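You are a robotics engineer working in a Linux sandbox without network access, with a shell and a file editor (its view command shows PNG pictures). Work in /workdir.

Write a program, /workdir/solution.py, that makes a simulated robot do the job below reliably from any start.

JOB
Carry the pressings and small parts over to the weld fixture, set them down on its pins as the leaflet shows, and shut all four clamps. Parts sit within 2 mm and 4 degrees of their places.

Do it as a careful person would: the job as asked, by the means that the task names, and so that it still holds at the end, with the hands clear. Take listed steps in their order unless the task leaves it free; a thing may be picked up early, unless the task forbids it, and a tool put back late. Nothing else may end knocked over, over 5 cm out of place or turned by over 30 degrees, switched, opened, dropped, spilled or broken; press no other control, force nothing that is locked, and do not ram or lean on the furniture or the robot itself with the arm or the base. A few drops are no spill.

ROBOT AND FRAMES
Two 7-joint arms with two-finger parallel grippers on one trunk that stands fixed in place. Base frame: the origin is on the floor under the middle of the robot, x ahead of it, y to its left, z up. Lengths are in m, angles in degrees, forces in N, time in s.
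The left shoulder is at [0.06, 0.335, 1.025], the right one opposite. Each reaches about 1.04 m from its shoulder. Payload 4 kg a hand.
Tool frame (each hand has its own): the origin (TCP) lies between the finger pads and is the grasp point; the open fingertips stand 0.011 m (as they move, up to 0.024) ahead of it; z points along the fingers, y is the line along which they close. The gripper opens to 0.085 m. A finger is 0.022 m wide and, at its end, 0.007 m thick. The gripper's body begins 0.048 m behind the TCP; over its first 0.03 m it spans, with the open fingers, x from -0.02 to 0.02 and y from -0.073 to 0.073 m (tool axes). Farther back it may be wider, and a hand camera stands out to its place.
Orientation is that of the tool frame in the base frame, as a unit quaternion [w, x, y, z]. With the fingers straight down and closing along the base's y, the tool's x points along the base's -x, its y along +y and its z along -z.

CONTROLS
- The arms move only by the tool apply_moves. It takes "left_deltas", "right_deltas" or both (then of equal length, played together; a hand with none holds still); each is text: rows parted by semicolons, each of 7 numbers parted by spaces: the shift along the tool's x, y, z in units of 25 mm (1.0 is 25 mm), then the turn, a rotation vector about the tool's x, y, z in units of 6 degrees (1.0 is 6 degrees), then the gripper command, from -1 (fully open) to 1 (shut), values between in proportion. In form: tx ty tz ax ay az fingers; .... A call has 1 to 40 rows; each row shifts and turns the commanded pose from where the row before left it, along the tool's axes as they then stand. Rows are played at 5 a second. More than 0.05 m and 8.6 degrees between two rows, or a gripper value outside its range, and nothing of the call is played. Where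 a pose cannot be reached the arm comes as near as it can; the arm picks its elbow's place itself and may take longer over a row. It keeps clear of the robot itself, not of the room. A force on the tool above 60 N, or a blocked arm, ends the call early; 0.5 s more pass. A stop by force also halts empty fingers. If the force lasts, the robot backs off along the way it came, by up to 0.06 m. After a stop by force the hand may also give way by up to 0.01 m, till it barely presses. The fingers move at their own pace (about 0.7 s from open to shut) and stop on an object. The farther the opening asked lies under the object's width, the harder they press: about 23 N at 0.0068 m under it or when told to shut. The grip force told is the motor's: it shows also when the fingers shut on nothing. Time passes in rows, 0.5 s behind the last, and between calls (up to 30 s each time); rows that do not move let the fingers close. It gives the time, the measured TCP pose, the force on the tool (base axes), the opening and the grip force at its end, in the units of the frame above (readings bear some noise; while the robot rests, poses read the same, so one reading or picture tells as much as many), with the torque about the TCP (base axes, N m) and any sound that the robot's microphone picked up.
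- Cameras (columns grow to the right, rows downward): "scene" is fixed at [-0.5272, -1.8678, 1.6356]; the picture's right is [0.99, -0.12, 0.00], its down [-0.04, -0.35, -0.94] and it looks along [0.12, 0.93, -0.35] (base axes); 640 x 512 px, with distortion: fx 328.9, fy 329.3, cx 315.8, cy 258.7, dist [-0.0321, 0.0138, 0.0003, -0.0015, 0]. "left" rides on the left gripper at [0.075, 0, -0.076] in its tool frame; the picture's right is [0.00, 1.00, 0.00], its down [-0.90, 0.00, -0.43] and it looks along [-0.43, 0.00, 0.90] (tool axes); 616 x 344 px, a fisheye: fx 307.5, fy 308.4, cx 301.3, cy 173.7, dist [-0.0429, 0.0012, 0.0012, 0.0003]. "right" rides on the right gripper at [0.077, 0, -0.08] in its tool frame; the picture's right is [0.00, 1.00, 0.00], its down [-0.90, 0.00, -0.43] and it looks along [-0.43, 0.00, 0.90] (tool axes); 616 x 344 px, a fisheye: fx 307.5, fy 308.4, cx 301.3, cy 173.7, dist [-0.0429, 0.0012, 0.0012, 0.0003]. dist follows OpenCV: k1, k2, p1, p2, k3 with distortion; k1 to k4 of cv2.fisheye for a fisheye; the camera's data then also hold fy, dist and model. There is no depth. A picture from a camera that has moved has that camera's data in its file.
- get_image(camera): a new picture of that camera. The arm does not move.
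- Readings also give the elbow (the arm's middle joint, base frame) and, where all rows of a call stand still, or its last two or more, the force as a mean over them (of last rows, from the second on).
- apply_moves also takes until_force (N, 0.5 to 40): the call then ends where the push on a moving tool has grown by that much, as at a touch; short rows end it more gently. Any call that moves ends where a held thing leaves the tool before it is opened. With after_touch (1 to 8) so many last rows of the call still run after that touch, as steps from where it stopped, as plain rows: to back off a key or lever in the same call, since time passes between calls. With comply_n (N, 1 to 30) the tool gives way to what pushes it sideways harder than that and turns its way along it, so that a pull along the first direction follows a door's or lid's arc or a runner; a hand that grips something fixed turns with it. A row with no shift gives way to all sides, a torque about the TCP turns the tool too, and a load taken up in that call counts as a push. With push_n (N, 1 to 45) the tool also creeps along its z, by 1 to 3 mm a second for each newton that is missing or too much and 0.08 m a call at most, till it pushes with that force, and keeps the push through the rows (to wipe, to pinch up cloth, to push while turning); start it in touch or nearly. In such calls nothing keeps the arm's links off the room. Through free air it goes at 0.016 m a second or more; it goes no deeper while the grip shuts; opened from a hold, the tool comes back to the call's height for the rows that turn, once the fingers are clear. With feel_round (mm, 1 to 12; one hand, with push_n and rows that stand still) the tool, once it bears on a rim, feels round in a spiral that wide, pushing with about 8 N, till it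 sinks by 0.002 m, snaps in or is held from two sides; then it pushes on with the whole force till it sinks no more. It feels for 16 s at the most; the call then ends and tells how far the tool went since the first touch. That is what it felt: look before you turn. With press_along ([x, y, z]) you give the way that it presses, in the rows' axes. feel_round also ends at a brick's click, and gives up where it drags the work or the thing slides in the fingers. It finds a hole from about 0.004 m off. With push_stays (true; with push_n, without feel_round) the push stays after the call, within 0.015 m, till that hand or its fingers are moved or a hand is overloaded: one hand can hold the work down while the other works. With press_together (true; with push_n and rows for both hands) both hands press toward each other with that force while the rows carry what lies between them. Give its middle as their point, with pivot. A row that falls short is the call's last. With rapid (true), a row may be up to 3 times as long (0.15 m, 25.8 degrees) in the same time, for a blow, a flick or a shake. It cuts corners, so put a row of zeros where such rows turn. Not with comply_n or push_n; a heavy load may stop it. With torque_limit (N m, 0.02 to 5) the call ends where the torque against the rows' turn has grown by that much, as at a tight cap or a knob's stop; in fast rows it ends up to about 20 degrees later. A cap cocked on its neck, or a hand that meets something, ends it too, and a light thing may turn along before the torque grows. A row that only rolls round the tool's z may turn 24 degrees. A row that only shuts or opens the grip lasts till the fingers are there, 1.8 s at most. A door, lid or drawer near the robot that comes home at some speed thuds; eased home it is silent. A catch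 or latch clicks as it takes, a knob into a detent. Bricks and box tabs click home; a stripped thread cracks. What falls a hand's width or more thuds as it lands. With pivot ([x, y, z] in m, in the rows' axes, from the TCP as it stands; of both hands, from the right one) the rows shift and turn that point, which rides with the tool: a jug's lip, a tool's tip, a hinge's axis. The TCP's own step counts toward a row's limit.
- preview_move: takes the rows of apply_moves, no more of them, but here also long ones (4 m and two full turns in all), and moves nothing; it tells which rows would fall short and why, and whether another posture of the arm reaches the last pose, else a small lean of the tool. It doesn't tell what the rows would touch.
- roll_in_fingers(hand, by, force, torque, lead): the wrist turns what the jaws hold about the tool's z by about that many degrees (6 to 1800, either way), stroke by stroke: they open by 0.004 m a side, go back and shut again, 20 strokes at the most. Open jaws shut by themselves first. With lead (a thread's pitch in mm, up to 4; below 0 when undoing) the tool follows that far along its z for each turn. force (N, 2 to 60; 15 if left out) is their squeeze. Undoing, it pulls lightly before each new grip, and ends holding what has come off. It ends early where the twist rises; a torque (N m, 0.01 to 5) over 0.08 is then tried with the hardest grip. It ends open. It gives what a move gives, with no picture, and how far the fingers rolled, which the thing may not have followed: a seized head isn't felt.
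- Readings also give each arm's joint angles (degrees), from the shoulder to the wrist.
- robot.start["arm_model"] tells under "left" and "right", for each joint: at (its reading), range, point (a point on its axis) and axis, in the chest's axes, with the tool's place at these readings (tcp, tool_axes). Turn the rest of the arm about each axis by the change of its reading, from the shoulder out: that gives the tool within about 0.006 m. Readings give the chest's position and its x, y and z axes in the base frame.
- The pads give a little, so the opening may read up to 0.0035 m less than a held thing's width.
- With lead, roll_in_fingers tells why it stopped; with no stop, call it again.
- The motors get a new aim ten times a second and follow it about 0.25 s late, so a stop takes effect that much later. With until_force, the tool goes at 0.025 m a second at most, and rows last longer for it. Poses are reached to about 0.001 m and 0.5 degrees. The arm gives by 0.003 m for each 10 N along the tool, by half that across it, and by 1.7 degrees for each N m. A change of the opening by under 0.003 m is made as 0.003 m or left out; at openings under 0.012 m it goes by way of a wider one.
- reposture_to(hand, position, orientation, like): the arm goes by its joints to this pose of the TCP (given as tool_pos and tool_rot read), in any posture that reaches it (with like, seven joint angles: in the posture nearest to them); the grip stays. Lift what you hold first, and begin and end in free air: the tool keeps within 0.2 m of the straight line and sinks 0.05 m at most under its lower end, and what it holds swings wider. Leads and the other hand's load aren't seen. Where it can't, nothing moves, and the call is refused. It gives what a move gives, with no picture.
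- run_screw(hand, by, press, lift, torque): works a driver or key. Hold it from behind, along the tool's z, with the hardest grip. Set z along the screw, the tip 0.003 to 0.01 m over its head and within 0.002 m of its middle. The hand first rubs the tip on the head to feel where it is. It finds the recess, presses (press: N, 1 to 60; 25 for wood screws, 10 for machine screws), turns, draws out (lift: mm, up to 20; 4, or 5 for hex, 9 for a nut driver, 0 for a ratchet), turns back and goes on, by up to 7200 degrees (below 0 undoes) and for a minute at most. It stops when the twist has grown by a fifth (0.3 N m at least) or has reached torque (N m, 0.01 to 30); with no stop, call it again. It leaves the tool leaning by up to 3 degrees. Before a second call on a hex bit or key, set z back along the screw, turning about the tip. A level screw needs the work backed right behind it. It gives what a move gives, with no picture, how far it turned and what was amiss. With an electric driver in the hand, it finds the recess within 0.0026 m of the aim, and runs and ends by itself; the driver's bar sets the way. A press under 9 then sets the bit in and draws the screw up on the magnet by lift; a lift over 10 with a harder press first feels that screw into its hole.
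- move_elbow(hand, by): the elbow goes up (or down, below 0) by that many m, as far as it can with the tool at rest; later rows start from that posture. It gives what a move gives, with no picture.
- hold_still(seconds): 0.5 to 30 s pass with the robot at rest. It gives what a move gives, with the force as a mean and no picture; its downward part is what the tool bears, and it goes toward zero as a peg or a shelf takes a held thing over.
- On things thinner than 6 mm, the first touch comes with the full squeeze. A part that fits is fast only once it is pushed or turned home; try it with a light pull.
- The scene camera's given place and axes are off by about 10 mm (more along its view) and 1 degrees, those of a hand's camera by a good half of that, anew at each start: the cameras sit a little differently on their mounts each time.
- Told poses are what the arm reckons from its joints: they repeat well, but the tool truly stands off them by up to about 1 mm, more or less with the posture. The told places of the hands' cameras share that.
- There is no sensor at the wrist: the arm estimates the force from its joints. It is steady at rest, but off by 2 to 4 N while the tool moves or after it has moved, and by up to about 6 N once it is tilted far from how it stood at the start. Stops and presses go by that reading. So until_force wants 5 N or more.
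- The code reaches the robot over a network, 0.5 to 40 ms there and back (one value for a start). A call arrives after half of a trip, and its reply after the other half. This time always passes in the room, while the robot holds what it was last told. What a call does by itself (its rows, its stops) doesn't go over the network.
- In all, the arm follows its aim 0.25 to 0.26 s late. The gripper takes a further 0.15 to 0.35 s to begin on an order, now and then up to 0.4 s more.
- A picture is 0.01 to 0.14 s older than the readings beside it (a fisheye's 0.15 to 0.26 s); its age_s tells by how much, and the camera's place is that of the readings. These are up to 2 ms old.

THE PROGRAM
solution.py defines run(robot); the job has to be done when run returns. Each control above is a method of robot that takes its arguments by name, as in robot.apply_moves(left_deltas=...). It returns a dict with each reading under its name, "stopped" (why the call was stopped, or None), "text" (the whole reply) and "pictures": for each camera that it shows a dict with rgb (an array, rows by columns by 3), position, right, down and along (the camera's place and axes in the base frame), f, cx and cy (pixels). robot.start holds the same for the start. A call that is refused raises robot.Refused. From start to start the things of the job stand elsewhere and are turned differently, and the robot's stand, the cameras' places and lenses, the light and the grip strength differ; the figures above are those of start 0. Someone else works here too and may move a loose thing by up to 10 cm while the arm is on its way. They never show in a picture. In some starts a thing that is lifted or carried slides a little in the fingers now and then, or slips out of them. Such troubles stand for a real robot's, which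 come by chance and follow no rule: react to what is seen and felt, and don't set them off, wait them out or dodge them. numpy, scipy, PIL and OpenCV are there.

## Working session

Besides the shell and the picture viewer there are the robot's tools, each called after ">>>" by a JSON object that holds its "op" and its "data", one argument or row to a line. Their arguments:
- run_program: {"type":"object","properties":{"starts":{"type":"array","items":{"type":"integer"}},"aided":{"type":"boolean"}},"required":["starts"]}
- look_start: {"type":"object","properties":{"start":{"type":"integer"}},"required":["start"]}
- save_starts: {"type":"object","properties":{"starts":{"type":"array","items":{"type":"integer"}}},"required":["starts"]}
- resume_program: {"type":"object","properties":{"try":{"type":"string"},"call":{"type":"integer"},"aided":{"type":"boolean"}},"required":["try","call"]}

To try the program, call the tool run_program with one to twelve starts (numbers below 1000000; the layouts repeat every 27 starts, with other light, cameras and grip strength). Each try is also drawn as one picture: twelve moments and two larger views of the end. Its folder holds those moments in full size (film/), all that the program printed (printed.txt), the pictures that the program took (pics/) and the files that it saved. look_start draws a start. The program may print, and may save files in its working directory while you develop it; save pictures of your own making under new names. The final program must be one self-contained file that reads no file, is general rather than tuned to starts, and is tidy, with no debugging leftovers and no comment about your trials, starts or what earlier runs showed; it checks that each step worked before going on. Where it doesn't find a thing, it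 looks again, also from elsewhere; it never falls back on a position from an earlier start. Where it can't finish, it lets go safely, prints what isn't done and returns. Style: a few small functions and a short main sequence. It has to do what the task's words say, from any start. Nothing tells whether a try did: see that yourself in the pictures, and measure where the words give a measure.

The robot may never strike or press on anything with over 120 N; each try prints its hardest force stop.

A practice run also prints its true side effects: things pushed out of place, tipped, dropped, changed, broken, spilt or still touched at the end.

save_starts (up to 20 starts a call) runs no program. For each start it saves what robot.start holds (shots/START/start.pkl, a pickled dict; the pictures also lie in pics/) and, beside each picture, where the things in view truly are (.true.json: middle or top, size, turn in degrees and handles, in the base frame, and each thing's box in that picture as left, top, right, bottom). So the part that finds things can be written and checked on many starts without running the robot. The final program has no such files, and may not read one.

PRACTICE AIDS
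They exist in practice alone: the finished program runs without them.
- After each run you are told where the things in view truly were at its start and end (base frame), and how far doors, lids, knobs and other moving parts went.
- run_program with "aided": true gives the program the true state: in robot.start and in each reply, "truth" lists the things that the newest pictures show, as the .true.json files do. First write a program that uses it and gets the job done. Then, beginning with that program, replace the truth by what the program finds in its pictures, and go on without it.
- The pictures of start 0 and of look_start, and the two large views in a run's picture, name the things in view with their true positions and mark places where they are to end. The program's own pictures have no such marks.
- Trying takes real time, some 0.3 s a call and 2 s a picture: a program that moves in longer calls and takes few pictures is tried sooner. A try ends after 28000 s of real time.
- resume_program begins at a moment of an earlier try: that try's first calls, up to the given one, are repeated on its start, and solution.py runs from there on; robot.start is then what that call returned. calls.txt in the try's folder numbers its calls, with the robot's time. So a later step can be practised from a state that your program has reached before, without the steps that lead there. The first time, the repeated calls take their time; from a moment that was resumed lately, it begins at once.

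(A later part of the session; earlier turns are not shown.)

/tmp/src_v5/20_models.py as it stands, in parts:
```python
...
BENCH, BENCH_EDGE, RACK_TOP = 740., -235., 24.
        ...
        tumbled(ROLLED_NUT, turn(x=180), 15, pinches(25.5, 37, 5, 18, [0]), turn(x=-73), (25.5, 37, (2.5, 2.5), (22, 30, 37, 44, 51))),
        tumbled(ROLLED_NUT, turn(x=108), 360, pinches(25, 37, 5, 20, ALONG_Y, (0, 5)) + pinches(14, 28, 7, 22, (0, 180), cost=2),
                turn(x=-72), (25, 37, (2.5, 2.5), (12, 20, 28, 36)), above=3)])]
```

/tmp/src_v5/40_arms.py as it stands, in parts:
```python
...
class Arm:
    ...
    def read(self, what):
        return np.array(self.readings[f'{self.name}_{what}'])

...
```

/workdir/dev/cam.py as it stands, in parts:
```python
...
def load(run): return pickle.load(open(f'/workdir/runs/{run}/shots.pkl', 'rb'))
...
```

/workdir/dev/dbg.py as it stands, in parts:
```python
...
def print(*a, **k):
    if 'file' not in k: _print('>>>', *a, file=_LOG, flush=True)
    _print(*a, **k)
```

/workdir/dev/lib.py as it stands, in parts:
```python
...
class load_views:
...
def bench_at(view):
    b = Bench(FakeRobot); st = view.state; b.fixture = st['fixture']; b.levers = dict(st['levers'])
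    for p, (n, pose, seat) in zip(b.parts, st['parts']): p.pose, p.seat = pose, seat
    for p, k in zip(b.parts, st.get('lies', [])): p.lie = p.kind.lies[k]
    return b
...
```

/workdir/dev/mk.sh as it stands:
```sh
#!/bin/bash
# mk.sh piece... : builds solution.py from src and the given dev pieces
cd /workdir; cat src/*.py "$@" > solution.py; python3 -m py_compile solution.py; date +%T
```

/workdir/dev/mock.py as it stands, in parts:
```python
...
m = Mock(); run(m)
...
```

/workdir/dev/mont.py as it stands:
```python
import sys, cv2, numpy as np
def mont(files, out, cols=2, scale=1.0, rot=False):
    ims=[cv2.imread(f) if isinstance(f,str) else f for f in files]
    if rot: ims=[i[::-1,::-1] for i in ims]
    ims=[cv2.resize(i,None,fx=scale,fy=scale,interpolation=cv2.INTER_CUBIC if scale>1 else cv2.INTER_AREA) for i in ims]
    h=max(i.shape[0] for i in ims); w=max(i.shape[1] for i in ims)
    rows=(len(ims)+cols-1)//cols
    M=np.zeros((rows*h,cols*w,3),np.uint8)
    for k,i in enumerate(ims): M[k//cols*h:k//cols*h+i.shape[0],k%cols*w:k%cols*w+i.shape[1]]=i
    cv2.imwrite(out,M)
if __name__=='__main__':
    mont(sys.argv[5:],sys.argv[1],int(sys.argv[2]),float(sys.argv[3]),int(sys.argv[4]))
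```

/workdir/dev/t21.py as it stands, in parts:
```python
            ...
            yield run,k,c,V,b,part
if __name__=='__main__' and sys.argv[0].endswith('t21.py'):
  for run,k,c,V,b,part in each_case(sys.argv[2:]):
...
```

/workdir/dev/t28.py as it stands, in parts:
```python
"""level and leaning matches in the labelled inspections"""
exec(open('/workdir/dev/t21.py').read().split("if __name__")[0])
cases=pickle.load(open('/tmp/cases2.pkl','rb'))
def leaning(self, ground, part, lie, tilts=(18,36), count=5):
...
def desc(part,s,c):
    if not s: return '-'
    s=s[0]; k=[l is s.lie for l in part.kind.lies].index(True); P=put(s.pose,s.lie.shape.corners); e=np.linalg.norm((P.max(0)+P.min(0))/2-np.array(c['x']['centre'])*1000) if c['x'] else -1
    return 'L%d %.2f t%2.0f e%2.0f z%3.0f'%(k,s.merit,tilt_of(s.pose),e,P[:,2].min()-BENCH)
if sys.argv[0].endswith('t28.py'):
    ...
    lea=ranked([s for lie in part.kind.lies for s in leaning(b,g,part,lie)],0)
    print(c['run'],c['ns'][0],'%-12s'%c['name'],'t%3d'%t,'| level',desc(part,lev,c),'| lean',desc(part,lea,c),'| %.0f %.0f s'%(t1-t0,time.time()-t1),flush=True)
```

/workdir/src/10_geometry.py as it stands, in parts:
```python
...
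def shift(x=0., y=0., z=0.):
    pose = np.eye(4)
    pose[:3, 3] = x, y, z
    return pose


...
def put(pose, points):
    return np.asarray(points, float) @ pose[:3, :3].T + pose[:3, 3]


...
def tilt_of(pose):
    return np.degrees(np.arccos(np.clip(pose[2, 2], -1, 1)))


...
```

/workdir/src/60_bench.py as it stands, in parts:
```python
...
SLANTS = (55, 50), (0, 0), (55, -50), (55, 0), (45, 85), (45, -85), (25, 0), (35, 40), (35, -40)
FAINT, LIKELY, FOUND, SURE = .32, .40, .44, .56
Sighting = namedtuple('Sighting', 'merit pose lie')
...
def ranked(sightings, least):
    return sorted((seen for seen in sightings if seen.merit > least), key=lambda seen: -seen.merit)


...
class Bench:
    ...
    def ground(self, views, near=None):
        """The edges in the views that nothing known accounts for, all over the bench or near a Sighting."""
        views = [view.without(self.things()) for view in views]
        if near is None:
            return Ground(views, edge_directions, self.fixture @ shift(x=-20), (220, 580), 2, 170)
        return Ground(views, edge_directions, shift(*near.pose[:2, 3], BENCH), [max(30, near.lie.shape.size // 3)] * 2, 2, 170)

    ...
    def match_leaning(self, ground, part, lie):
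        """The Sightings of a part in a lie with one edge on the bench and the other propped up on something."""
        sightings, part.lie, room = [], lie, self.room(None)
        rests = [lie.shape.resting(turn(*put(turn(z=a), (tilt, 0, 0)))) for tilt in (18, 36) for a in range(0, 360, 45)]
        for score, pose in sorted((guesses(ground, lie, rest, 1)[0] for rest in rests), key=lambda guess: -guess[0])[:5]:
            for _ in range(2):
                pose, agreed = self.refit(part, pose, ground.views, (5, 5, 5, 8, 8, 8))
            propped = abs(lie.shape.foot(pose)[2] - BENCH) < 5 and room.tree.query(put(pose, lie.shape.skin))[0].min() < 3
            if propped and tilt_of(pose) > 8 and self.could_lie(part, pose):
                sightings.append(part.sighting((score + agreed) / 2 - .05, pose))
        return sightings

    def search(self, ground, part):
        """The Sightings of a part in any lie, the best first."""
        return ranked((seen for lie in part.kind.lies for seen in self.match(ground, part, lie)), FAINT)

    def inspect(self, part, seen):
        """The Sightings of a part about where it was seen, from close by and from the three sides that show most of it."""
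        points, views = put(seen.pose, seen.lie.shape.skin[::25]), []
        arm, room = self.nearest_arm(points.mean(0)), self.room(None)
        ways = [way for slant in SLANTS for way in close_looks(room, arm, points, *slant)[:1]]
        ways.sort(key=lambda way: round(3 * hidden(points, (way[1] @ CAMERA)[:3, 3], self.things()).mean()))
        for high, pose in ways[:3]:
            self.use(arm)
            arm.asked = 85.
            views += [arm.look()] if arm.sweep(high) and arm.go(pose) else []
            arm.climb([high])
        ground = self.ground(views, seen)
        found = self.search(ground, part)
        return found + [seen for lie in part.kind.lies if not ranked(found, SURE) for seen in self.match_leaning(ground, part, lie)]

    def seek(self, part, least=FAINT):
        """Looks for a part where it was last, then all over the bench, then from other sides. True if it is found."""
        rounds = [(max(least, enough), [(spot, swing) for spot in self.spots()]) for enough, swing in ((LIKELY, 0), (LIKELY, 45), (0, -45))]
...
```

```bash
cd /workdir; head -12 dev/lib.py; cat > dev/t29.py <<'EOF'
"""level and leaning results of the program's own inspect on the labelled inspections"""
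exec(open('/workdir/dev/t21.py').read().split("if __name__")[0])
cases=pickle.load(open('/tmp/cases2.pkl','rb')); run=None
def desc(part,s,c):
    if not s: return '-'
    s=s[0]; k=[l is s.lie for l in part.kind.lies].index(True); P=put(s.pose,s.lie.shape.corners); e=np.linalg.norm((P.max(0)+P.min(0))/2-np.array(c['x']['centre'])*1000) if c['x'] else -1
    return 'L%d %.2f t%2.0f e%2.0f z%3.0f'%(k,s.merit,tilt_of(s.pose),e,P[:,2].min()-BENCH)
runs=sorted({c['run'] for c in cases})[int(sys.argv[1])::2]
for c in cases:
    t=(c['x'].get('tilt') or 0) if c['x'] else -1
    if c['run'] not in runs or not eval(sys.argv[2],dict(r=c['run'],t=t,n=c['name'],k=c['ns'][0])): continue
    if c['run']!=run: run=c['run']; V=load_views(run)
    b=bench_at(V[c['ns'][0]]); part=next(p for p in b.parts if p.kind.name==c['name'] and p.pose is None); g=b.ground([V[n] for n in c['ns']],Sighting(0,shift(*c['P']),part.kind.lies[0]))
    t0=time.time(); lev=b.search(g,part); t1=time.time()
    lea=ranked([s for lie in part.kind.lies if not ranked(lev,SURE) for s in b.match_leaning(g,part,lie)],0)
    print(c['run'],c['ns'][0],'%-12s'%c['name'],'t%3d'%t,'| level',desc(part,lev,c),'| lean',desc(part,lea,c),'| %.0f %.0f s'%(t1-t0,time.time()-t1),'WINS' if lea and (not lev or lea[0].merit>lev[0].merit) else '',flush=True)
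EOF
dev/mk.sh dev/dbg.py; (OMP_NUM_THREADS=1 python3 dev/t29.py 0 True > /tmp/t29_0.txt 2>&1 &  OMP_NUM_THREADS=1 python3 dev/t29.py 1 True > /tmp/t29_1.txt 2>&1; wait); cat /tmp/t29_?.txt | wc -l;  cat /tmp/t29_?.txt | grep -v "lean - "
```

```text
"""loads the src pieces into one namespace, for offline work"""
import glob, pickle, json, sys, os
sys.path.insert(0,'/workdir/dev')
from mont import mont
for f in sorted(glob.glob('/workdir/src/*.py')): exec(compile(open(f).read(), f, 'exec'))
def tool_of(read, h):
    T = shift(*np.array(read[h + '_tool_pos']) * 1000); q = read[h + '_tool_rot']
    T[:3, :3] = Rotation.from_quat([*q[1:], q[0]]).as_matrix(); return T
def unpickle(path):
    out = []
    with open(path, 'rb') as f:
        while True:
16:56:44
182
022_start12 38 weld nut     t -1 | level - | lean L0 0.04 t34 e-1 z  4 | 3 1 s WINS
022_start12 197 seat bracket t159 | level L1 0.40 t 0 e 2 z 10 | lean L1 0.54 t19 e 3 z  1 | 11 4 s WINS
022_start12 227 seat bracket t -1 | level - | lean L2 0.18 t31 e-1 z  2 | 11 4 s WINS
022_start12 232 seat bracket t159 | level L1 0.39 t 0 e 2 z 10 | lean L1 0.54 t19 e 3 z  1 | 10 5 s WINS
022_start16 144 seat bracket t180 | level L1 0.52 t 0 e 0 z  0 | lean L2 0.28 t32 e17 z  1 | 7 5 s 
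022_start16 160 seat bracket t 90 | level L2 0.53 t 0 e 2 z  0 | lean L1 0.14 t24 e42 z  3 | 4 4 s 
022_start16 163 seat bracket t -1 | level - | lean L3 0.25 t32 e-1 z -1 | 9 2 s WINS
022_start6 93 weld nut     t 98 | level L2 0.43 t 0 e 3 z  0 | lean L1 0.24 t28 e 3 z -2 | 1 2 s 
022_start6 244 seat bracket t -1 | level - | lean L3 0.17 t23 e-1 z -3 | 8 4 s WINS
022_start6 260 seat bracket t 90 | level L2 0.40 t 0 e 2 z  0 | lean L3 0.17 t39 e33 z -5 | 4 5 s 
022_start6 293 seat bracket t -1 | level - | lean L3 0.21 t38 e-1 z  1 | 16 3 s WINS
022_start6 334 seat bracket t 90 | level L2 0.42 t 0 e 3 z  0 | lean L0 0.19 t33 e21 z -4 | 4 4 s 
022_start6 364 seat bracket t -1 | level - | lean L2 0.27 t35 e-1 z  2 | 12 3 s WINS
022_start6 378 seat bracket t180 | level L1 0.55 t 0 e 0 z  0 | lean L2 0.22 t25 e38 z -1 | 7 5 s 
022_start6 428 seat bracket t 90 | level L2 0.41 t 0 e 2 z  0 | lean L2 0.25 t34 e32 z -1 | 5 4 s 
023_start1 21 seat bracket t 19 | level L0 0.41 t 0 e 8 z  0 | lean L0 0.56 t17 e 4 z -1 | 10 6 s WINS
023_start1 28 seat bracket t180 | level L1 0.44 t 0 e 1 z  0 | lean L2 0.21 t40 e43 z -4 | 5 5 s 
023_start1 35 weld nut     t106 | level L2 0.51 t 0 e 2 z  0 | lean L2 0.51 t18 e 3 z  1 | 1 2 s WINS
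023_start1 42 weld nut     t106 | level L2 0.44 t 0 e 2 z  0 | lean L2 0.36 t10 e 6 z  0 | 1 3 s 
023_start1 49 channel      t 25 | level L0 0.36 t 0 e24 z 17 | lean L0 0.47 t24 e 4 z -3 | 5 8 s WINS
023_start7 21 seat bracket t127 | level - | lean L2 0.41 t38 e 1 z -0 | 7 4 s WINS
023_start7 28 seat bracket t 19 | level L0 0.43 t 0 e 9 z  0 | lean L0 0.71 t18 e 1 z  1 | 10 5 s WINS
022_start14 108 weld nut     t109 | level L2 0.49 t 0 e 2 z  0 | lean L0 0.03 t48 e33 z -0 | 1 2 s 
022_start14 168 seat bracket t180 | level L1 0.50 t 0 e 1 z  0 | lean L2 0.39 t40 e29 z -1 | 6 4 s 
022_start14 202 seat bracket t -1 | level - | lean L2 0.31 t28 e-1 z -0 | 12 5 s WINS
022_start14 235 seat bracket t 90 | level L2 0.43 t 0 e 3 z  0 | lean L2 0.32 t29 e12 z -1 | 5 4 s 
022_start14 251 seat bracket t -1 | level - | lean L0 0.28 t34 e-1 z  1 | 10 4 s WINS
022_start14 275 seat bracket t -1 | level - | lean L3 0.21 t31 e-1 z  3 | 11 4 s WINS
022_start5 49 weld nut     t109 | level L2 0.50 t 0 e 2 z  0 | lean L2 0.31 t32 e40 z  2 | 2 4 s 
023_start10 21 seat bracket t 19 | level L0 0.46 t 0 e 4 z  7 | lean L0 0.67 t20 e 4 z -2 | 10 5 s WINS
023_start10 28 seat bracket t180 | level L1 0.52 t 0 e 1 z  0 | lean L2 0.22 t35 e32 z -3 | 5 5 s 
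023_start10 35 weld nut     t109 | level L2 0.51 t 0 e 2 z  0 | lean L1 0.35 t37 e 7 z -3 | 1 2 s 
023_start10 49 channel      t 34 | level - | lean L2 0.26 t32 e 7 z -1 | 6 8 s WINS
023_start4 49 channel      t 24 | level L0 0.35 t 0 e39 z  0 | lean L0 0.52 t24 e 3 z -3 | 4 9 s WINS
023_start9 21 seat bracket t 19 | level L0 0.50 t 0 e 9 z  0 | lean L0 0.63 t16 e 4 z -2 | 9 5 s WINS
023_start9 28 seat bracket t180 | level L1 0.52 t 0 e 1 z  0 | lean L2 0.20 t36 e33 z -3 | 6 5 s 
023_start9 42 weld nut     t106 | level L2 0.36 t 0 e 3 z  0 | lean L0 0.37 t48 e 1 z -3 | 2 2 s WINS
023_start9 49 channel      t 80 | level L1 0.43 t 0 e 9 z  0 | lean L2 0.33 t59 e13 z -4 | 6 9 s 
```

```bash
cd /workdir; python3 - <<'EOF'
p='src/60_bench.py'; s=open(p).read()
s=s.replace('''        found = self.search(ground, part)
        return found + [seen for lie in part.kind.lies if not ranked(found, SURE) for seen in self.match_leaning(ground, part, lie)]
''','''        found = self.search(ground, part)
        if seen.lie.shape.size > 40 and not ranked(found, SURE):
            found += [leaning for lie in part.kind.lies for leaning in self.match_leaning(ground, part, lie)]
        return found
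''')
s=s.replace("if propped and tilt_of(pose) > 8 and","if propped and 8 < tilt_of(pose) < 45 and")
open(p,'w').write(s)
EOF
cat /tmp/t29_?.txt | grep "weld nut" | awk '{print $1,$2,$5,$6,$7,$8,$9,$10,$11}' | grep -E " t(10[0-9]|11[0-9]) | t 9" | sort > /tmp/a108.txt
sed -i 's/tumbled(ROLLED_NUT, turn(x=108)/tumbled(ROLLED_NUT, turn(x=104)/' src/20_models.py
(OMP_NUM_THREADS=1 python3 dev/t29.py 0 "n=='weld nut' and 95<t<115" > /tmp/t29n_0.txt 2>&1 &  OMP_NUM_THREADS=1 python3 dev/t29.py 1 "n=='weld nut' and 95<t<115" > /tmp/t29n_1.txt 2>&1; wait);  cat /tmp/t29n_?.txt | awk '{print $1,$2,$5,$6,$7,$8,$9,$10,$11}' | sort > /tmp/a104.txt; paste /tmp/a108.txt /tmp/a104.txt
```

```text
022_start12 35 t109 | level L2 0.55 t 0	022_start12 35 t109 | level L2 0.45 t 0
022_start12 75 t109 | level L2 0.48 t 0	022_start12 75 t109 | level L2 0.43 t 0
022_start14 108 t109 | level L2 0.49 t 0	022_start14 108 t109 | level L2 0.43 t 0
022_start14 124 t109 | level L2 0.53 t 0	022_start14 124 t109 | level L2 0.51 t 0
022_start14 147 t109 | level L2 0.56 t 0	022_start14 147 t109 | level L2 0.52 t 0
022_start14 154 t109 | level L2 0.58 t 0	022_start14 154 t109 | level L2 0.51 t 0
022_start14 35 t109 | level L2 0.52 t 0	022_start14 35 t109 | level L2 0.49 t 0
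022_start14 94 t106 | level L2 0.59 t 0	022_start14 94 t106 | level L2 0.55 t 0
022_start16 25 t109 | level L2 0.57 t 0	022_start16 25 t109 | level L2 0.50 t 0
022_start16 46 t109 | level L2 0.51 t 0	022_start16 46 t109 | level L2 0.45 t 0
022_start16 76 t106 | level L2 0.56 t 0	022_start16 76 t106 | level L2 0.53 t 0
022_start16 97 t 98 | level L2 0.42 t	022_start16 97 t 98 | level L2 0.46 t
022_start5 49 t109 | level L2 0.50 t 0	022_start5 49 t109 | level L2 0.48 t 0
022_start6 100 t 98 | level L2 0.41 t	022_start6 100 t 98 | level L2 0.49 t
022_start6 103 t 98 | level L2 0.47 t	022_start6 103 t 98 | level L2 0.53 t
022_start6 119 t 98 | level L2 0.44 t	022_start6 119 t 98 | level L2 0.47 t
022_start6 122 t 98 | level L2 0.45 t	022_start6 122 t 98 | level L2 0.52 t
022_start6 145 t101 | level L2 0.43 t 0	022_start6 145 t101 | level L2 0.47 t 0
022_start6 148 t 98 | level L2 0.37 t	022_start6 148 t 98 | level L2 0.44 t
022_start6 202 t106 | level L2 0.56 t 0	022_start6 202 t106 | level L2 0.51 t 0
022_start6 217 t 98 | level L2 0.39 t	022_start6 217 t 98 | level L2 0.47 t
022_start6 224 t109 | level L2 0.56 t 0	022_start6 224 t109 | level L2 0.54 t 0
022_start6 231 t106 | level L2 0.52 t 0	022_start6 231 t106 | level L2 0.54 t 0
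022_start6 35 t109 | level L2 0.53 t 0	022_start6 35 t109 | level L2 0.48 t 0
022_start6 45 t109 | level L2 0.52 t 0	022_start6 45 t109 | level L2 0.53 t 0
022_start6 48 t 98 | level L2 0.42 t	022_start6 48 t 98 | level L2 0.45 t
022_start6 78 t 98 | level L2 0.47 t	022_start6 78 t 98 | level L2 0.46 t
022_start6 93 t 98 | level L2 0.43 t	022_start6 93 t 98 | level L2 0.47 t
022_start8 110 t109 | level L2 0.60 t 0	022_start8 110 t109 | level L2 0.51 t 0
022_start8 28 t109 | level L2 0.49 t 0	022_start8 28 t109 | level L2 0.47 t 0
022_start8 58 t106 | level L2 0.57 t 0	022_start8 58 t106 | level L2 0.55 t 0
022_start8 81 t109 | level L2 0.57 t 0	022_start8 81 t109 | level L2 0.51 t 0
023_start1 35 t106 | level L2 0.51 t 0	023_start1 35 t106 | level L2 0.54 t 0
023_start1 42 t106 | level L2 0.44 t 0	023_start1 42 t106 | level L2 0.44 t 0
023_start10 35 t109 | level L2 0.51 t 0	023_start10 35 t109 | level L2 0.42 t 0
023_start9 42 t106 | level L2 0.36 t 0	023_start9 42 t106 | level L2 0.55 t 0
```

```bash
cd /workdir; sed -i 's/tumbled(ROLLED_NUT, turn(x=104)/tumbled(ROLLED_NUT, turn(x=105)/' src/20_models.py; cat /tmp/t29_?.txt | grep "t -1" | grep -v "level - "; cat dev/mock.py | head -30; cat dev/mk.sh; (timeout 550 python3 dev/mock.py 5 1 2>&1 | tail -5 &  EXP=exp_tumble.py timeout 550 python3 dev/mock.py 1 2>&1 | tail -5; wait)
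```

```text
022_start12 273 crush tube   t -1 | level L0 0.84 t 0 e-1 z  0 | lean - | 1 0 s 
022_start16 248 seat bracket t -1 | level L2 0.40 t 0 e-1 z  0 | lean - | 10 2 s 
022_start14 54 weld nut     t -1 | level L2 0.32 t 0 e-1 z 54 | lean - | 3 1 s 
022_start14 75 weld nut     t -1 | level L2 0.35 t 0 e-1 z 24 | lean - | 2 1 s 
"""A crude kinematic stand-in for the robot, with a ray-cast picture: for testing the program's logic offline.
usage: mock.py start [fault ...]"""
import sys, os, pickle, glob, json
os.makedirs(f'/workdir/runs/mock{sys.argv[1]}', exist_ok=True); os.chdir(f'/workdir/runs/mock{sys.argv[1]}')
exec(open('/workdir/dev/lib.py').read()); exec(open('/workdir/dev/dbg.py').read()); exec(open('/workdir/dev/' + os.environ['EXP']).read() if 'EXP' in os.environ else '')
S = int(sys.argv[1]); FAULTS = [f.split(':') for f in sys.argv[2:]]
start = pickle.load(open(f'/workdir/shots/{S}/start.pkl', 'rb')); F, TP = truth(S); K = {k.name: k for k in KINDS}
PIC = start['pictures']['left']; rng = np.random.default_rng(S)
u = np.stack(np.meshgrid(np.arange(616), np.arange(344)), -1); fl = (u - (PIC['cx'], PIC['cy'])) / (PIC['f'], PIC['fy']); be = an = np.linalg.norm(fl, axis=-1, keepdims=True) + 1e-9
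for _ in range(6): an = be / np.polyval(np.r_[PIC['dist'][::-1], 1], an ** 2)
RAYS = np.concatenate([np.sin(an) * fl / be, np.cos(an)], -1).astype(np.float32)
COL = {'floor pressing': (60, 60, 62), 'cross member': (75, 75, 80), 'channel': (225, 225, 230), 'seat bracket': (225, 225, 230), 'crush tube': (200, 165, 70), 'weld nut': (200, 110, 60)}
class Refused(Exception): pass
class Mock:
    Refused = Refused
    def __init__(s):
        s.tool = {h: tool_of(start, h) for h in ('left', 'right')}; s.w = {'left': 85., 'right': 85.}; s.clock = 0
        s.parts = [[K[k], P.copy(), None] for k, P in TP]; s.lev = dict.fromkeys(CLAMPS, 95.); s.holdlev = None; s.count = {}
        s.mount = {h: rng.normal(size=6) * [4, 4, 8, .4, .4, .4] for h in s.w}; s.start = s.readings()
    def readings(s):
        r = dict(clock=s.clock, stopped=None, text='')
        for h, T in s.tool.items():
            r.update({h + '_tool_pos': list(T[:3, 3] / 1000), h + '_tool_rot': list(np.roll(Rotation.from_matrix(T[:3, :3]).as_quat(), 1)), h + '_width': s.w[h] / 1000, h + '_contact_force': [0, 0, 0], h + '_joint angles': [0] * 7, h + '_elbow': [0, 0, 1.3]})
        return r
    def settle(s, p):
        kind, P = p[0], p[1]; L = inv(F) @ P
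        for seat in kind.seats:
            if np.linalg.norm((L - seat)[:2, 3]) < 4 and L[2, 2] > .9: p[1] = F @ seat @ turn(z=heading(L[:3, 0])); return
        pts = kind.lies[0].shape.corners; hull = ConvexHull(pts); com = {'weld nut': (0, 0, 5.7), 'seat bracket': (0, 0, 15.5), 'channel': (0, 0, 4.8)}.get(kind.name, pts.mean(0)); up = P[2, :3].copy(); d = pts - com
        for it in range(4000):
#!/bin/bash
# mk.sh piece... : builds solution.py from src and the given dev pieces
cd /workdir; cat src/*.py "$@" > solution.py; python3 -m py_compile solution.py; date +%T
                                                                                 ~~~~~~~~^^^
  File "/workdir/dev/mock.py", line 41, in faults
    if f[1] not in p[0].name or f not in FAULTS: continue
       ~^^^
IndexError: list index out of range
MOCK 1 clock 690 bad [('floor pressing', '[  0.5 383.9  24.3] yaw 89.9 tilt 0.0'), ('channel', '[  33.4 -482.     0.3] yaw -118.1 tilt 0.0'), ('cross member', '[  -0.5 -385.    24.3] yaw 89.9 tilt 0.0'), ('crush tube', '[-159.9 -230.    26.3] yaw -9.0 tilt 180.0'), ('seat bracket', '[-160.   290.     0.3] yaw 135.0 tilt 0.0'), ('weld nut', '[-145.1  -89.8    0.8] yaw -130.1 tilt 0.0'), ('crush tube', '[ 24.3 230.    0.3] yaw 178.9 tilt 0.0'), ('seat bracket', '[  96.7 -258.1    0.3] yaw 165.9 tilt 0.0'), ('weld nut', '[-159.8 -289.8    0.3] yaw 15.0 tilt 0.0')] levers [95. 95. 95. 95.] unused faults []
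```

```bash
cd /workdir; grep -n -A14 "look #248 " runs/022_start16/trace.txt | grep -v "  move" | cut -c1-260; python3 - <<'EOF'
import sys
exec(open('/workdir/dev/lib.py').read())
V=load_views('022_start16'); 
import numpy as np, cv2
im=np.vstack([V[n].rgb for n in (248,249,250)]); cv2.imwrite('/tmp/m.png', im[...,::-1])
EOF
(timeout 550 python3 dev/mock.py 5 2>&1 | tail -2)
```

```text
1102:[2244.1 3689] look #248 right inspect<seek TRUE [ 42.  260.3  10.5] yaw 76.0 tilt 0; [  -4.4 -520.2   19.5] yaw -45.0 tilt 90
1106-[2250.1 3699] look #249 right inspect<seek TRUE [ 42.  260.3  10.5] yaw 76.0 tilt 0; [  -4.4 -520.2   19.5] yaw -45.0 tilt 90
1109-[2257.7 3708]   reposture right park<use True [ 11 -22  37 120  22  59 -24]
1110-[2260.9 3712]   reposture right unpark<use True [ 0 17  1 88 -1 65  1]
1113-[2266.8 3722] look #250 right inspect<seek TRUE [ 42.  260.3  10.5] yaw 76.0 tilt 0; [  -4.4 -520.2   19.5] yaw -45.0 tilt 90
1116-[2287.3 3754] look #251 right look_at<seek TRUE [ 42.  260.3  10.5] yaw 76.0 tilt 0; [  -4.4 -520.2   19.5] yaw -45.0 tilt 90
MOCK 5 clock 370 bad [] levers [0. 0. 0. 0.] unused faults []
```

View /tmp/m.png

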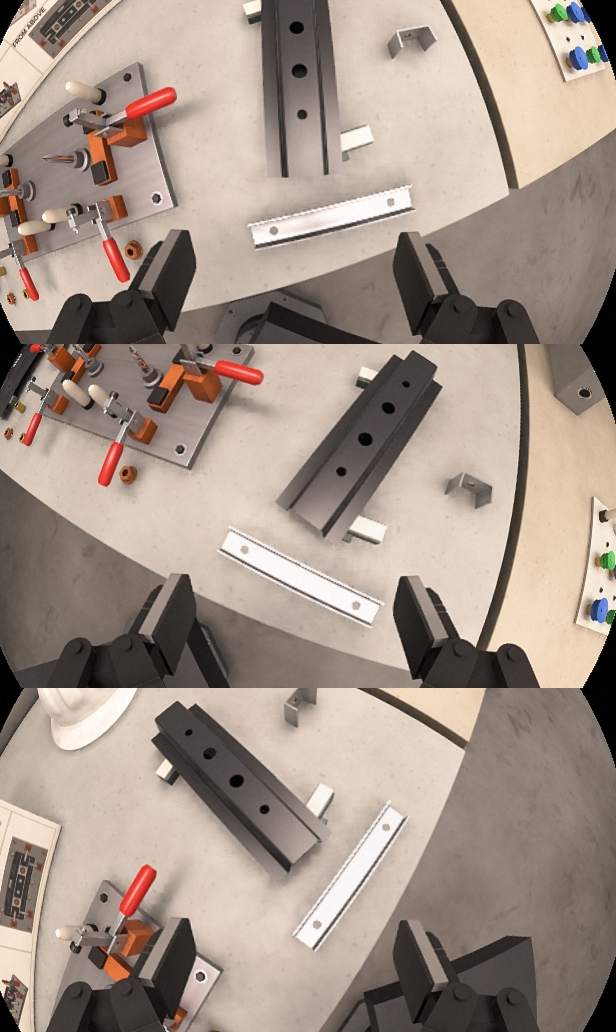

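```bash
cd /workdir; sed -i 's/FAINT, LIKELY, FOUND, SURE = .32, .40, .44, .56/FAINT, LIKELY, FOUND, SURE = .32, .41, .44, .56/' src/60_bench.py; dev/mk.sh dev/dbg.py; rm -rf /tmp/src_v6; cp -r src /tmp/src_v6; df -h /workdir | tail -1; du -sh runs
```

```text
17:12:30
/dev/vda        252G  8.9G   73G  11% /
7.5G	runs
```

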